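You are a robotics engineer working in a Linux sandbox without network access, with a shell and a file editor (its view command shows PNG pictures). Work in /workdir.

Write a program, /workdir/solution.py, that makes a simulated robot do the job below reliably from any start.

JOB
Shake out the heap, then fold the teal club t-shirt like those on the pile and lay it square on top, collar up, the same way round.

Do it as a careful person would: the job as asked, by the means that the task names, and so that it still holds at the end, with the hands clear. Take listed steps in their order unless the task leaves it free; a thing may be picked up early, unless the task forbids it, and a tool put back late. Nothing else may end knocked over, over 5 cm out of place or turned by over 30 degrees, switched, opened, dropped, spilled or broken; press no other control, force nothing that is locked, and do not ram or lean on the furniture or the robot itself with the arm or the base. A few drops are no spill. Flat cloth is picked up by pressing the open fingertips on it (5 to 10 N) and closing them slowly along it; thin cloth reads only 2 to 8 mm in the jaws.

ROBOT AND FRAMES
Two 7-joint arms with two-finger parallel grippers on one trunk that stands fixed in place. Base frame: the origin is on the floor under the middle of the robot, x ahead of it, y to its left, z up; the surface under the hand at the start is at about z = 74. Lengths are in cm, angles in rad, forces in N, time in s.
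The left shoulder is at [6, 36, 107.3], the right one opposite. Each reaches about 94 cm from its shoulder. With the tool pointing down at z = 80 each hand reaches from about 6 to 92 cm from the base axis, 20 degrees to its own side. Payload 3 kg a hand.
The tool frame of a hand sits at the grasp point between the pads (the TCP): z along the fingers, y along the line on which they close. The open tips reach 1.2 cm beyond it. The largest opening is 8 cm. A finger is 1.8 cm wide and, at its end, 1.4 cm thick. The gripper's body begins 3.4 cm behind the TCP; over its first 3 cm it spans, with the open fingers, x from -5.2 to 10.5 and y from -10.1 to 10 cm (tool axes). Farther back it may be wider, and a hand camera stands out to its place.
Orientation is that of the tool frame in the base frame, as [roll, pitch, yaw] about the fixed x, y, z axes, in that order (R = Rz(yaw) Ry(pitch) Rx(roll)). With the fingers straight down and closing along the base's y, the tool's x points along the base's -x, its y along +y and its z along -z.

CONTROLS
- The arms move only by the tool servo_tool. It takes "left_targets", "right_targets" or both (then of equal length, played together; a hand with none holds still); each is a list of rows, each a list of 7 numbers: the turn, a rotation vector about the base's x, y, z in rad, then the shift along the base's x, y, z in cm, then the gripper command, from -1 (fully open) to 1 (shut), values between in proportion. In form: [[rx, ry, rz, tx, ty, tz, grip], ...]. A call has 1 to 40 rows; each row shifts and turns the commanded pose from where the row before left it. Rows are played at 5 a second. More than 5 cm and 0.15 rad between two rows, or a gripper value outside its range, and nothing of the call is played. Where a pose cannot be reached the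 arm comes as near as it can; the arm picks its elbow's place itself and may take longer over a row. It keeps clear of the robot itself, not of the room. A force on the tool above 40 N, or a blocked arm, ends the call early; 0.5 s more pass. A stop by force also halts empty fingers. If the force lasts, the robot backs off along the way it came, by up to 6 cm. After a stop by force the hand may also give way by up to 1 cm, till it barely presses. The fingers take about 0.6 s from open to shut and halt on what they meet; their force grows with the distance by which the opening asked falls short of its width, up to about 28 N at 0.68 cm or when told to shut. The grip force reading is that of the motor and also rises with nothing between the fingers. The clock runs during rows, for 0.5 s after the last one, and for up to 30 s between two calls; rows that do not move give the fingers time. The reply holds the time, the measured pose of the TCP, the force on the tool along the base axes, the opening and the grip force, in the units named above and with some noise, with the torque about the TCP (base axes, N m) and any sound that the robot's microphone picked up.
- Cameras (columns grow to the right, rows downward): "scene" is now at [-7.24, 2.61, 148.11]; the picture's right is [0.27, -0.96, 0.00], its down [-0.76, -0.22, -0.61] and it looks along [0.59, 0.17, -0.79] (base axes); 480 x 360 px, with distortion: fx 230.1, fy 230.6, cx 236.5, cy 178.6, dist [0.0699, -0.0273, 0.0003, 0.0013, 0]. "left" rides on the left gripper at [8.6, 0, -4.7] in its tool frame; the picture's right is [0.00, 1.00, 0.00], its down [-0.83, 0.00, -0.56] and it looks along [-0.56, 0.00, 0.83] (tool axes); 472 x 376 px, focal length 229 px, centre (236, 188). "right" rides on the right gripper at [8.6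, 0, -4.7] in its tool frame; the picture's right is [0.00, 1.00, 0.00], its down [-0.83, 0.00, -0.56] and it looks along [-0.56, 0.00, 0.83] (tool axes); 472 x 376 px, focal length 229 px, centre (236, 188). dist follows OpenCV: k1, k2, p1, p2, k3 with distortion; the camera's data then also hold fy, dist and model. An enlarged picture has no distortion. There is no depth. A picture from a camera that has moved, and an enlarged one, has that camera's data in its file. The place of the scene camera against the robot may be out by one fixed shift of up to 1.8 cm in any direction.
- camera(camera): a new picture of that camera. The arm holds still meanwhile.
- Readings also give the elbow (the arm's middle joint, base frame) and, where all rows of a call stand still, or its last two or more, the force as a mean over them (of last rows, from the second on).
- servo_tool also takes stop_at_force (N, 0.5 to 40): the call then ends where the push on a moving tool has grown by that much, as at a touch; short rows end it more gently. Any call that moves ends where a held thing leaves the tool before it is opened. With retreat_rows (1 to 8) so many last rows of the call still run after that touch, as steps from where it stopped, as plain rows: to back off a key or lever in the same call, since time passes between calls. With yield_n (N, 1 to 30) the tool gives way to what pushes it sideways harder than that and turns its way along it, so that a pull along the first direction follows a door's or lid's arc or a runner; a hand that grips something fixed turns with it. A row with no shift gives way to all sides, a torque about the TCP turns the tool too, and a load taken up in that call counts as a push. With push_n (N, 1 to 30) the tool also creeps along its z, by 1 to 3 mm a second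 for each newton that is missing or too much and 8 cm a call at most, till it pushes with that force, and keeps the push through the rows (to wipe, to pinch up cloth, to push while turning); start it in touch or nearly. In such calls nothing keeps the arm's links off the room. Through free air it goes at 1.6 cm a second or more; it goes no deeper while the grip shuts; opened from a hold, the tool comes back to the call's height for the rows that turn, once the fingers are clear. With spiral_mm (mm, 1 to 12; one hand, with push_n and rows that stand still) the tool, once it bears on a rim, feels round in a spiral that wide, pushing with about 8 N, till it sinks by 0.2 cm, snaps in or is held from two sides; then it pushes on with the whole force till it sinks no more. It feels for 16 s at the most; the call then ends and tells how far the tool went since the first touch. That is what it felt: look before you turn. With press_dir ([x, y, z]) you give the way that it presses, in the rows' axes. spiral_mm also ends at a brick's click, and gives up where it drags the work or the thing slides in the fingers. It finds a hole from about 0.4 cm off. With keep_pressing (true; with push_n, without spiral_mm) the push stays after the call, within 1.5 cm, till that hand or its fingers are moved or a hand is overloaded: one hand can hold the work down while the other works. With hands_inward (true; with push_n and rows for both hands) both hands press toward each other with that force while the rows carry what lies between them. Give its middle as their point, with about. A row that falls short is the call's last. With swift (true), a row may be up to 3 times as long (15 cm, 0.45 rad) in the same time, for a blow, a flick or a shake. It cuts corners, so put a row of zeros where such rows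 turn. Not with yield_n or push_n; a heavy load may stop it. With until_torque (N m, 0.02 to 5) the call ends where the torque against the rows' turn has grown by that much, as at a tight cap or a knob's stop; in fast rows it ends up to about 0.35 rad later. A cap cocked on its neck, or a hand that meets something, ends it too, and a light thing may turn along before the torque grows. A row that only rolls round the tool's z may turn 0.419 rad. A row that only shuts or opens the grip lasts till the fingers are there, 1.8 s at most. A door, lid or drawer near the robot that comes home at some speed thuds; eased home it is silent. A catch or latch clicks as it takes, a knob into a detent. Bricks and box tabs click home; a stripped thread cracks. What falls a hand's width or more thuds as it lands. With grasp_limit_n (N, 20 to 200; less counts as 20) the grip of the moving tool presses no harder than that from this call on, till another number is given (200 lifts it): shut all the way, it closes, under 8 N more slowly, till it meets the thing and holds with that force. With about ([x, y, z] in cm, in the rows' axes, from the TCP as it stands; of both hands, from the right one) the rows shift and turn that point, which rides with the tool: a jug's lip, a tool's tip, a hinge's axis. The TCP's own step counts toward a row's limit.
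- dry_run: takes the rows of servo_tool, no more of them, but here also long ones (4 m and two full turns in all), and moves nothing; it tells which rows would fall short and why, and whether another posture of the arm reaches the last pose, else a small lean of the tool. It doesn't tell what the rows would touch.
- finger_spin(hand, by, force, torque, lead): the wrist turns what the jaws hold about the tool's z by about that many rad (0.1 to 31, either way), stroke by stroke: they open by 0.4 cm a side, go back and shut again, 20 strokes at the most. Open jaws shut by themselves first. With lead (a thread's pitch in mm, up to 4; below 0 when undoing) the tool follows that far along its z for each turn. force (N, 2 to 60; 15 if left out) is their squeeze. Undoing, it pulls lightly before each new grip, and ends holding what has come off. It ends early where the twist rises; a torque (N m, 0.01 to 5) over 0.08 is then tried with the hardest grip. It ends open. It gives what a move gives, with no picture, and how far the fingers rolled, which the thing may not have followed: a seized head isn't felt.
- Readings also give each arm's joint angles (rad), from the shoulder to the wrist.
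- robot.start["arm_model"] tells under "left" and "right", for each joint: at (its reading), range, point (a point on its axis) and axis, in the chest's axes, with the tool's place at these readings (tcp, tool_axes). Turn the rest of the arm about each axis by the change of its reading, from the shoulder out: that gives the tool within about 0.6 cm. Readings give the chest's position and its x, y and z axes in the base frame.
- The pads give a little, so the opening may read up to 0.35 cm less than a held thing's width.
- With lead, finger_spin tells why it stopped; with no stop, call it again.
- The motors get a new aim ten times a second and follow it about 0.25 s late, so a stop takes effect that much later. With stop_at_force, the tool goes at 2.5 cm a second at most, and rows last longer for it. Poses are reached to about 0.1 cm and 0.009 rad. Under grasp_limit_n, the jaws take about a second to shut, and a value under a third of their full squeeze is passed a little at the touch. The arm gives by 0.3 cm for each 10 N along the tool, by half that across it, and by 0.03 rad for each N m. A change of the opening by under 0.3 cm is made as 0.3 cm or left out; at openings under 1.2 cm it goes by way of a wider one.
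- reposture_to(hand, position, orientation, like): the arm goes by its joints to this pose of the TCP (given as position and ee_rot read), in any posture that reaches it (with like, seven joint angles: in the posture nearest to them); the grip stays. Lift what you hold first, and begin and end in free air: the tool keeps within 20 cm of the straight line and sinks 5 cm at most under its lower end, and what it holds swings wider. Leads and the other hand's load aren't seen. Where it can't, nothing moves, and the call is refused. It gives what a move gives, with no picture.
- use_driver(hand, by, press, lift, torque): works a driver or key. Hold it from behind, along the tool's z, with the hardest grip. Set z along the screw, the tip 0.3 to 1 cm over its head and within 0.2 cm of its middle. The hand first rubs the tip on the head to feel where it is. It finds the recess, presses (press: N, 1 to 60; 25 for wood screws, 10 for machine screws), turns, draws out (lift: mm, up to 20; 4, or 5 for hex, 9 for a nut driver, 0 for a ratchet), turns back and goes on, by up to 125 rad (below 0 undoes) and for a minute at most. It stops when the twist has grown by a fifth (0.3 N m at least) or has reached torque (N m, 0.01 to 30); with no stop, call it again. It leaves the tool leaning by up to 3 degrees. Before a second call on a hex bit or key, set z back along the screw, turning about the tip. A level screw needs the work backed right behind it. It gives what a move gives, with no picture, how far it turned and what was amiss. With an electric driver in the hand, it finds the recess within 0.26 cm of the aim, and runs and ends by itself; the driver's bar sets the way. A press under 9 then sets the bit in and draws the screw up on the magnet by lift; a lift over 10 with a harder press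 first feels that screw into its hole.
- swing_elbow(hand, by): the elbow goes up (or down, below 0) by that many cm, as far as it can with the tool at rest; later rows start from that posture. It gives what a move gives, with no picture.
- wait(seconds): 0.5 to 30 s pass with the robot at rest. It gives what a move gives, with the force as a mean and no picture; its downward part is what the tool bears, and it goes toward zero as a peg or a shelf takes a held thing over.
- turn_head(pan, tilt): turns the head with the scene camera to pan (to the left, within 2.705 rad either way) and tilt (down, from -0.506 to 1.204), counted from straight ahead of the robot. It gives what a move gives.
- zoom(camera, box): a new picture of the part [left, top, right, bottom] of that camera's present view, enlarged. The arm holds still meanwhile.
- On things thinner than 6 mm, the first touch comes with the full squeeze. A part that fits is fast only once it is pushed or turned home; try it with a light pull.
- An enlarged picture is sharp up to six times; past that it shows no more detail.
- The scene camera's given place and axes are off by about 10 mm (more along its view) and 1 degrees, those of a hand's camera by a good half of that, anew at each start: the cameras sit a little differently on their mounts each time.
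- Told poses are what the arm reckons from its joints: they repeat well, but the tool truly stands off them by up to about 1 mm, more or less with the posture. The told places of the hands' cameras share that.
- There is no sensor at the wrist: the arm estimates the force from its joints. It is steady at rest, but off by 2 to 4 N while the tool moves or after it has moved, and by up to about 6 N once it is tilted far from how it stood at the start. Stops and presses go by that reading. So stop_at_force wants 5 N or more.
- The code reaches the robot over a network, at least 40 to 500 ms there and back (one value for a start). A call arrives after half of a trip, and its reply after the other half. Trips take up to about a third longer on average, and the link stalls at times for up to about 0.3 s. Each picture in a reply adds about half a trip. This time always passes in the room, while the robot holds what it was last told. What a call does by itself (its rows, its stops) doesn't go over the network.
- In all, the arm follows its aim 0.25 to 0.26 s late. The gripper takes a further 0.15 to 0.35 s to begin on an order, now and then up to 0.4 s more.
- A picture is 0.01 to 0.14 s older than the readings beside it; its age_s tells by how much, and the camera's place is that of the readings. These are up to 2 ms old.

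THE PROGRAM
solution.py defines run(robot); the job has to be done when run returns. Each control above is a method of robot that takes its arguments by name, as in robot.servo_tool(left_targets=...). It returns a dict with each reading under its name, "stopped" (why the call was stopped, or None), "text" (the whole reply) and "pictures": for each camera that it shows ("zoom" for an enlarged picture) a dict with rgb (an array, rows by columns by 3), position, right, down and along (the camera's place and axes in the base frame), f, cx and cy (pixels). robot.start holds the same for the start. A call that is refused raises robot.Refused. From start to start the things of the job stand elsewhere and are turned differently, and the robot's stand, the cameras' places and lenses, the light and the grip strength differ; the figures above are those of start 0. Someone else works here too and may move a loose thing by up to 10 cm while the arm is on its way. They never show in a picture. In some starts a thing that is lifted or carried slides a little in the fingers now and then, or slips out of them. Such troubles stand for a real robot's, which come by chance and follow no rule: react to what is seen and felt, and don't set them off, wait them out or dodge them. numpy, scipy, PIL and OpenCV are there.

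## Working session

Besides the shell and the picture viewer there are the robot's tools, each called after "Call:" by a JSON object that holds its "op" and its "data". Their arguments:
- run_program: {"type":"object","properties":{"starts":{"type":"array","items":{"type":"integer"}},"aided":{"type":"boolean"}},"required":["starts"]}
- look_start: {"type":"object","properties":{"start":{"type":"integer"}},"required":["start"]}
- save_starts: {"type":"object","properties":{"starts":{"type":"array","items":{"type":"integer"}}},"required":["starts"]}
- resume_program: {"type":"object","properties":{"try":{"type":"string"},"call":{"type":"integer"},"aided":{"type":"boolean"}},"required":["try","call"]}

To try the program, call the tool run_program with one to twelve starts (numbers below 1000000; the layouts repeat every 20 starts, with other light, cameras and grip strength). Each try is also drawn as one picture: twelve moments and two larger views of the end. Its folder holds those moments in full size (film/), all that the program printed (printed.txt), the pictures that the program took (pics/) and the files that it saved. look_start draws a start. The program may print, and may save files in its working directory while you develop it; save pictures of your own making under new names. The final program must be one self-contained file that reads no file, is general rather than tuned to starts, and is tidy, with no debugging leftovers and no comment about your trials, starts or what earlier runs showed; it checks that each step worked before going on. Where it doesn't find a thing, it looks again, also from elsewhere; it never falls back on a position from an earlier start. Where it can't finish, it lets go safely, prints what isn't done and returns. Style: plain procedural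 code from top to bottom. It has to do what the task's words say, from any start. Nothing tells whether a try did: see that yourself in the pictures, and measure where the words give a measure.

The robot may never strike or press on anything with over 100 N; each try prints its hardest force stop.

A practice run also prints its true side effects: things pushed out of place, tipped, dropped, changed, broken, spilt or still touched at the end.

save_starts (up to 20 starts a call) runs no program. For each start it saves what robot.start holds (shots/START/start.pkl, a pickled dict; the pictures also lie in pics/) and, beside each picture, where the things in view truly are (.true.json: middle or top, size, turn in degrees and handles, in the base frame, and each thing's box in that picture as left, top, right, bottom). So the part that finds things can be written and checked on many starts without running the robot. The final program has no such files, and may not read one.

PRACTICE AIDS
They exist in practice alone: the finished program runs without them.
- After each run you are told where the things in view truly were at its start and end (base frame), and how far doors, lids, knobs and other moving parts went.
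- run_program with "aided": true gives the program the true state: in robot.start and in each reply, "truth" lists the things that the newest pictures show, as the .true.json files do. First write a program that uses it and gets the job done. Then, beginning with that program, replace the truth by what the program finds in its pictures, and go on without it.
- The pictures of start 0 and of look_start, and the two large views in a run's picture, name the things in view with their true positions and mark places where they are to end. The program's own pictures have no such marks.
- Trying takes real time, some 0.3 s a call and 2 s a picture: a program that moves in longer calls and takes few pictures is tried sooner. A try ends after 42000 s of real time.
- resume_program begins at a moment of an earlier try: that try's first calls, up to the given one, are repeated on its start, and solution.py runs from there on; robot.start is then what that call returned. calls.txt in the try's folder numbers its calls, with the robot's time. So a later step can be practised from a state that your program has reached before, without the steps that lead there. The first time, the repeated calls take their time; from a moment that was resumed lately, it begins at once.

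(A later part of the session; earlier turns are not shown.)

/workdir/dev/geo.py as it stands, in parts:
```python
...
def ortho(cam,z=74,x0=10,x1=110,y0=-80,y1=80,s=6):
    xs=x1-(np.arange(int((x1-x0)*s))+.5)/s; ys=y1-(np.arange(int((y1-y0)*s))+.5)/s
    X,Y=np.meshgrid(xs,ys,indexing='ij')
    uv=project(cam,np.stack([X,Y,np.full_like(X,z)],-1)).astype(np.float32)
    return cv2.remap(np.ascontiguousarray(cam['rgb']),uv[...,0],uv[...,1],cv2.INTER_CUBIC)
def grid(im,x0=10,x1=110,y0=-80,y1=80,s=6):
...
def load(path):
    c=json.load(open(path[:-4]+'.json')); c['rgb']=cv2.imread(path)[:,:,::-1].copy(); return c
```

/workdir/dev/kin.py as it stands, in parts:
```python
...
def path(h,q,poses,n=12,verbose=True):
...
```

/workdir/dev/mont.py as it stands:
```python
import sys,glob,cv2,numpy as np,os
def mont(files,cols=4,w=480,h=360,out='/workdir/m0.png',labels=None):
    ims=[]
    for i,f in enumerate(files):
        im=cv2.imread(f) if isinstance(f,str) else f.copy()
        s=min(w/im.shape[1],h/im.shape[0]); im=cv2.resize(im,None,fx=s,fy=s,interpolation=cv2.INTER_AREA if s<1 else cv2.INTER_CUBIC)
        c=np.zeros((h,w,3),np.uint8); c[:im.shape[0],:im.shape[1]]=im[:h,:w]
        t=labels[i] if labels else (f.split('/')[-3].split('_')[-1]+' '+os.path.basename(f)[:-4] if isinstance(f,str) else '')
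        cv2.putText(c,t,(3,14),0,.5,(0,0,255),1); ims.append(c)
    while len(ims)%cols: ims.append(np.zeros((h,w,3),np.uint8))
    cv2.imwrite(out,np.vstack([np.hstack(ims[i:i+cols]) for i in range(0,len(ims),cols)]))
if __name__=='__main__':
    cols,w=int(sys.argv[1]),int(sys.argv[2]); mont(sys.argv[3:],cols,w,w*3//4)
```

View /workdir/m0.png

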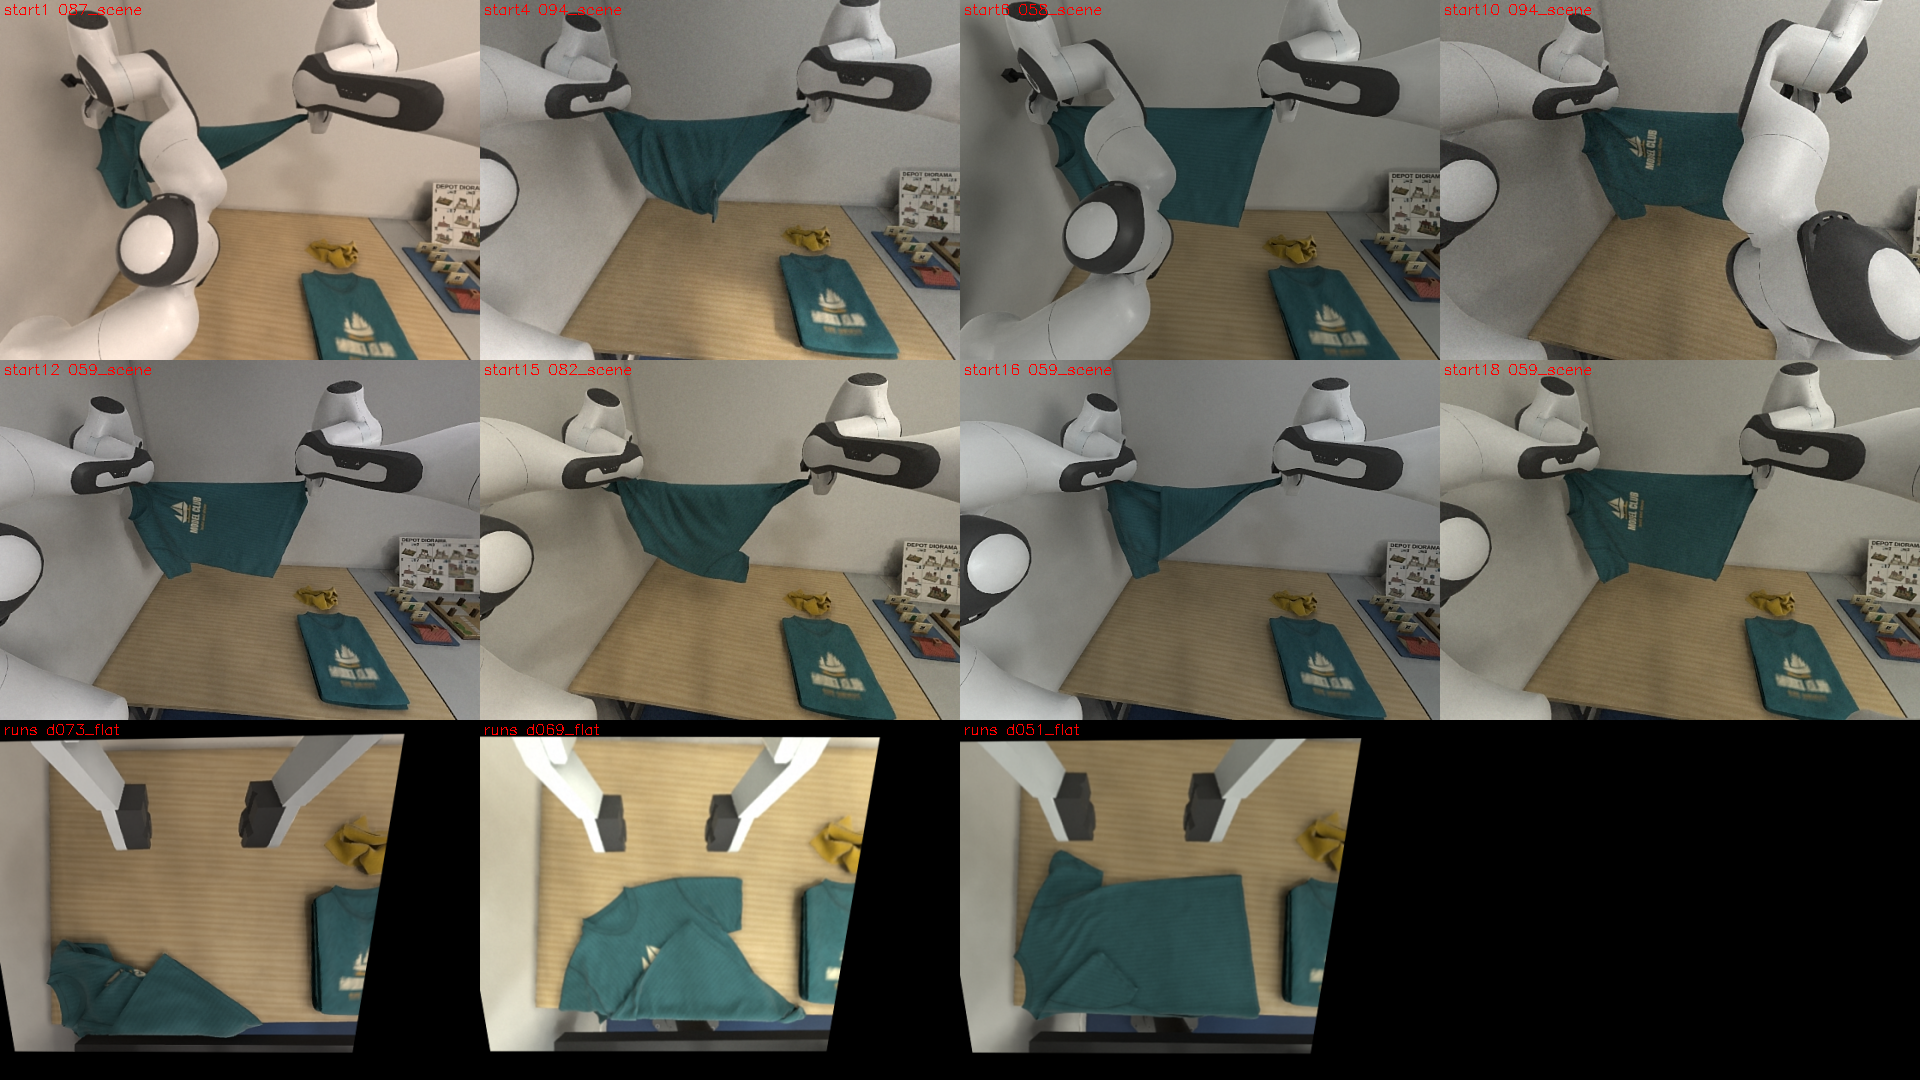

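```bash
cd /workdir; cat > dev/t5.py <<'E'
import sys; sys.path.insert(0,'dev')
import glob,cv2
from mont import mont
ims=[];lab=[]
for s in (0,1,4,6,10,12,15,16,18):
    f=glob.glob(f'runs/008_start{s}/d*_shoulder.png')[0]; n=int(f.split('/d')[-1][:3])
    h=[g for g in sorted(glob.glob(f'runs/008_start{s}/d*_hang.png')) if int(g.split('/d')[-1][:3])<n][-1]
    ims+=[cv2.imread(h),cv2.imread(f)[60:,20:470]]; lab+=[str(s)]*2
mont(ims,6,320,250,labels=lab)
E
python3 dev/t5.py; for s in 0 1 6 10; do echo == $s; awk '/^\[/{c=$0} /^     [lr] /{match($0,/q \[ *[-0-9.]+/); v=substr($0,RSTART+3,RLENGTH-3)+0; if(v<-1.0||v>1.5){print prevc; print prev[$1]; print c; print $0; exit} prev[$1]=$0; pc=c; if($1=="r")prevc=c}' runs/008_start$s/log.txt | cut -c1-150; done
```

```text
== 0
[48] servo_tool take_shoulder/shake rows 8 real 22 t 92.9 stopped in row 2 (left hand): the force on the tool passed its limit at 53 N (the readings a
     l [ 63.3  51.9 134.3] w 0.42 F [1.6, -5.1, -4.7] elb [  6.  37. 140.] q [-0.13 -0.24 -0.07  1.91 -0.45  0.81 -1.46]
[49] servo_tool take_shoulder/move_pair rows 12 real 57 t 96.0 stopped in row 2 (left hand): the force on the tool passed its limit at 47 N (the readi
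     l [ 66.3  52.2 132.4] w 0.42 F [-0.9, -2.4, -3.1] elb [ 16.  21. 135.] q [-1.73 -0.63  1.19  1.84  0.52  0.82 -2.05]
== 1
[55] servo_tool take_shoulder/shake rows 8 real 32 t 132.9 
     l [ 62.8  47.8 138. ] w 0.37 F [-0.7, 0.5, 1.2] elb [  6.  37. 140.] q [-0.04 -0.26 -0.07  1.82 -0.44  0.93 -1.52]
[56] servo_tool take_shoulder/move_pair rows 13 real 84 t 140.1 
     l [26.9 47.3 85. ] w 0.37 F [2.4, -2.8, 2.2] elb [  1.   4. 114.] q [-1.17 -1.29  1.78  3.04  1.24  1.05 -2.41]
== 6
[33] servo_tool take_shoulder/shake rows 8 real 45 t 72.0 
     l [ 61.9  50.4 138.2] w 0.4 F [-0.4, -3.2, 1.0] elb [  5.  37. 140.] q [-0.02 -0.27 -0.14  1.83 -0.43  0.93 -1.52]
[34] servo_tool take_shoulder/move_pair rows 13 real 128 t 78.1 
     l [26.2 47.5 85.1] w 0.38 F [0.7, -3.7, -0.6] elb [ -3.   5. 100.] q [-1.04 -1.71  1.91  3.04  1.46  1.47 -2.44]
== 10
[60] servo_tool take_shoulder/shake rows 8 real 31 t 148.6 
     r [ 62.2 -40.4 138. ] w 0.45 F [-1.4, 4.2, -0.7] elb [  5. -38. 140.] q [ 0.2  -0.28 -0.24  1.8  -0.05  1.01 -1.51]
[61] servo_tool take_shoulder/move_pair rows 13 real 65 t 154.2 
     r [ 26.5 -36.6  84.8] w 0.43 F [-0.4, 4.7, 1.1] elb [ -4.  -5. 110.] q [-1.01 -1.49  1.6   3.03  1.39  1.64 -2.37]
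```

View /workdir/m0.png

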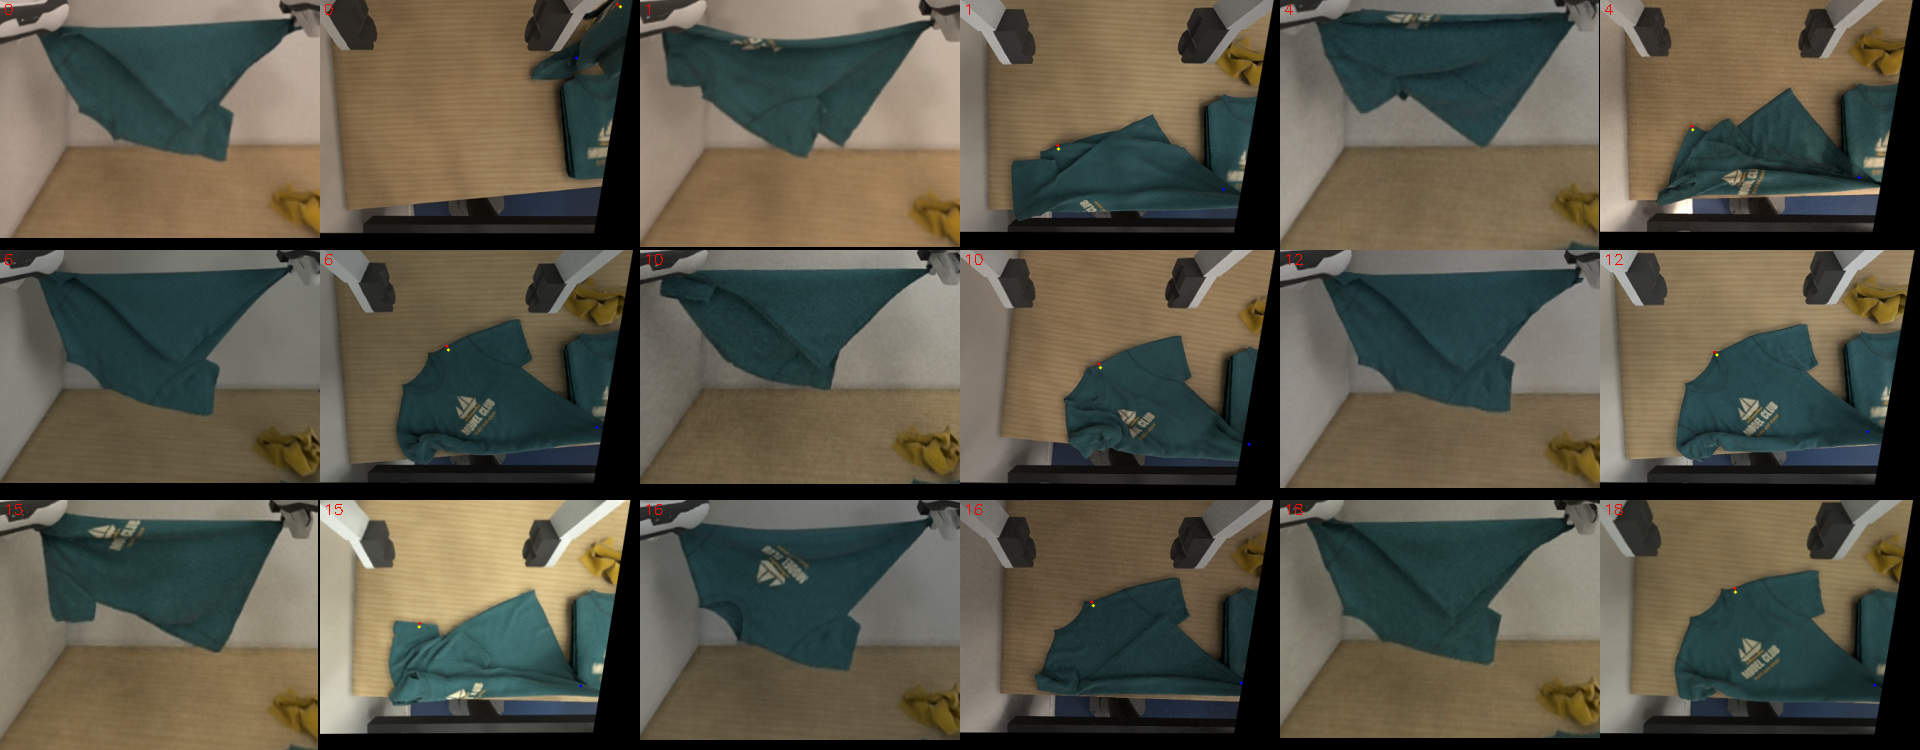

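```bash
cd /workdir; cat > dev/t6.py <<'E'
import sys; sys.path.insert(0,'dev')
import glob,cv2,geo,numpy as np,re
from mont import mont
ims=[]
for s,k in ((18,-1),(12,-3)):
    fs=sorted(glob.glob(f'runs/008_start{s}/pics/*_left.png')); c=geo.load(fs[k]); print(fs[k])
    ims.append(geo.grid(geo.ortho(c,74.3,18,82,-28,62,10),18,82,-28,62,10)[...,::-1])
cv2.imwrite('m0.png',np.hstack(ims))
for s in (0,1,2,4,5,6,10,11,12,15,16,18):
    l=[x for x in open(f'runs/008_start{s}/log.txt') if '# table' in x][0]; v=[float(x) for x in re.findall(r'-?\d+\.?\d*',l)]
    t=np.radians(v[2]); d=np.array(v[3:5])-v[:2]; print(s,v[2],v[5],round(d@[np.cos(t),np.sin(t)],1),round(d@[-np.sin(t),np.cos(t)]+13.8,1))
E
python3 dev/t6.py
```

```text
runs/008_start18/pics/065_left.png
runs/008_start12/pics/049_left.png
0 6.0 7.1 21.5 -78.2
1 1.0 1.8 20.9 -74.0
2 5.0 7.1 21.5 -77.0
4 1.5 3.2 21.2 -74.5
5 2.0 2.1 21.8 -78.0
6 4.5 6.3 21.0 -77.4
10 -5.5 -4.1 21.5 -76.1
11 2.5 6.8 20.9 -75.5
12 2.5 5.2 21.1 -77.9
15 -1.5 0.0 21.6 -76.7
16 -1.5 0.0 22.3 -75.8
18 -2.0 -1.0 21.8 -78.4
```

View /workdir/m0.png

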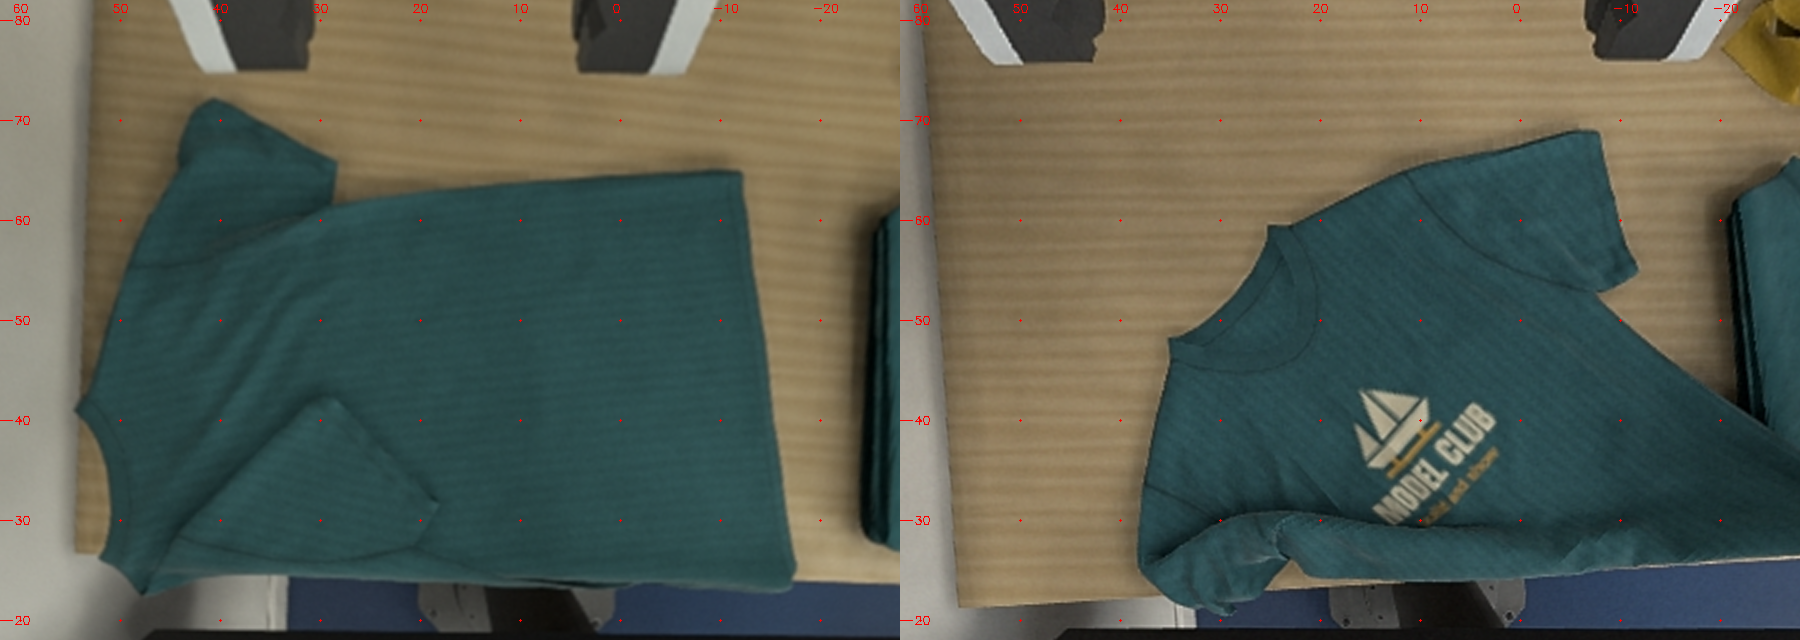

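```bash
cd /workdir; cat > dev/t5.py <<'E'
import sys; sys.path.insert(0,'dev')
import glob,cv2
from mont import mont
ims=[];lab=[]
for s in (1,4,10,15,2):
    fs=sorted(glob.glob(f'runs/008_start{s}/d*_tip.png'))[:4]
    for f in fs:
        n=int(f.split('/d')[-1][:3])
        h=[g for g in sorted(glob.glob(f'runs/008_start{s}/d*_hang.png')) if int(g.split('/d')[-1][:3])<n][-1]
        a=cv2.imread(h); b=cv2.imread(f)[110:330,110:420]
        a=cv2.resize(a,None,fx=220/a.shape[0],fy=220/a.shape[0],interpolation=cv2.INTER_AREA)
        ims.append(cv2.hconcat([a,b])); lab.append(str(s))
mont(ims,4,402,220,labels=lab)
E
python3 dev/t5.py; for s in 1 4 10 15 2 6 11; do echo == $s; grep -A3 'hang/shake' runs/008_start$s/log.txt | grep TRUE | cut -c1-140; done
```

```text
== 1
     TRUE [[46.0, 15.1, 133.7], [48.8, 16.0, 137.4], [58.3, 15.1, 125.6], [40.7, 17.1, 123.5]] neck [49.2, 23.2, 128.8] open 0.09 top 163.5
     TRUE [[49.5, -5.3, 95.8], [58.7, 0.0, 99.7], [58.0, -1.0, 133.1], [59.5, 0.5, 128.4]] neck [55.7, 0.8, 160.9] open 0.07 top 162.9
     TRUE [[47.8, 14.7, 157.1], [54.6, 12.8, 136.8], [56.3, 16.2, 98.4], [45.2, 11.6, 108.7]] neck [43.3, 15.7, 99.0] open 0.07 top 162.8
     TRUE [[56.2, -7.7, 90.1], [51.4, 1.0, 104.2], [59.2, 3.3, 146.6], [51.4, 7.8, 111.5]] neck [59.4, 3.4, 147.5] open 0.06 top 162.8
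== 4
     TRUE [[47.3, 12.5, 132.4], [49.5, 18.7, 142.1], [51.7, 13.4, 132.8], [41.8, 14.3, 121.8]] neck [46.2, 23.9, 127.5] open 0.08 top 163.3
     TRUE [[49.8, -0.6, 99.2], [62.4, -4.7, 99.6], [58.2, 6.5, 136.0], [51.2, 1.3, 137.0]] neck [54.3, 0.7, 158.3] open 0.08 top 162.4
     TRUE [[50.6, 13.8, 143.4], [48.0, 14.8, 159.6], [54.5, 10.9, 110.8], [40.7, 17.0, 103.0]] neck [51.5, 25.6, 101.5] open 0.08 top 162.5
     TRUE [[53.5, -1.0, 95.6], [59.9, -1.8, 93.7], [54.6, 4.0, 128.8], [57.2, 3.3, 134.7]] neck [55.0, 3.7, 160.7] open 0.06 top 162.2
     TRUE [[52.7, 14.9, 131.5], [52.4, 16.7, 147.9], [57.2, 20.0, 105.8], [47.2, 12.5, 95.5]] neck [43.2, 24.9, 90.5] open 0.09 top 161.9
== 10
     TRUE [[46.4, 14.8, 134.2], [48.0, 16.6, 136.8], [56.5, 14.5, 125.4], [40.9, 16.7, 123.6]] neck [50.8, 25.5, 129.8] open 0.08 top 163.6
     TRUE [[57.2, -1.2, 97.5], [57.2, -8.2, 100.4], [63.3, 2.2, 139.3], [60.8, 4.2, 135.5]] neck [56.5, 1.0, 159.6] open 0.07 top 163.0
     TRUE [[48.8, 14.6, 158.7], [47.8, 14.3, 158.6], [50.9, 12.4, 109.5], [44.0, 16.5, 104.4]] neck [54.8, 23.3, 94.7] open 0.07 top 162.1
     TRUE [[59.9, -1.5, 98.5], [60.2, -7.4, 94.5], [54.0, 5.3, 123.8], [50.3, 3.7, 137.1]] neck [56.7, 3.0, 159.1] open 0.07 top 163.1
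     TRUE [[46.9, 16.6, 118.9], [48.0, 15.5, 159.7], [44.3, 16.2, 107.6], [39.4, 21.9, 86.3]] neck [53.3, 11.5, 92.4] open 0.1 top 161.9
== 15
     TRUE [[46.5, 14.4, 133.8], [46.4, 18.9, 140.6], [53.0, 16.7, 130.6], [41.9, 13.3, 123.7]] neck [43.9, 23.8, 128.7] open 0.08 top 163.9
     TRUE [[54.9, -1.3, 96.4], [62.7, -1.0, 98.4], [62.2, 4.3, 134.5], [52.4, 0.9, 135.4]] neck [54.9, 0.1, 159.5] open 0.07 top 162.6
     TRUE [[47.7, 15.8, 156.3], [48.2, 15.4, 159.5], [46.4, 14.5, 110.5], [44.9, 11.6, 110.3]] neck [49.1, 25.6, 103.4] open 0.07 top 163.6
     TRUE [[56.6, -3.1, 97.3], [53.5, -4.7, 96.7], [57.8, 3.8, 130.5], [60.1, 4.1, 138.4]] neck [55.5, 3.4, 160.2] open 0.06 top 162.4
== 2
     TRUE [[51.0, 29.0, 139.8], [51.0, 20.3, 146.4], [45.9, 23.2, 134.3], [54.4, 23.3, 125.3]] neck [51.9, 11.7, 125.7] open 0.09 top 164.4
     TRUE [[47.8, -0.2, 111.9], [57.7, -1.4, 87.2], [58.3, -7.8, 94.4], [55.8, 2.7, 160.4]] neck [53.0, 6.6, 126.9] open 0.07 top 162.2
     TRUE [[42.8, 11.2, 133.2], [47.8, 14.5, 157.3], [51.2, 14.6, 109.4], [55.2, 22.5, 93.0]] neck [40.5, 13.3, 95.9] open 0.07 top 162.5
== 6
     TRUE [[48.8, 25.5, 135.2], [50.5, 17.6, 143.7], [50.8, 19.4, 126.8], [53.0, 22.8, 125.4]] neck [51.4, 9.8, 126.4] open 0.08 top 164.0
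     TRUE [[56.2, 9.5, 113.1], [52.0, -5.7, 88.3], [57.7, -3.0, 95.5], [55.3, 3.9, 160.4]] neck [56.8, 6.2, 128.5] open 0.08 top 162.6
== 11
     TRUE [[51.3, 30.6, 139.9], [47.3, 21.4, 146.4], [51.9, 20.5, 126.7], [53.9, 23.3, 124.1]] neck [49.8, 9.8, 125.0] open 0.09 top 164.5
     TRUE [[61.6, 1.0, 111.6], [48.2, 7.2, 87.6], [52.9, 0.5, 94.5], [56.1, 2.0, 160.4]] neck [61.0, -3.4, 126.2] open 0.09 top 162.0
```

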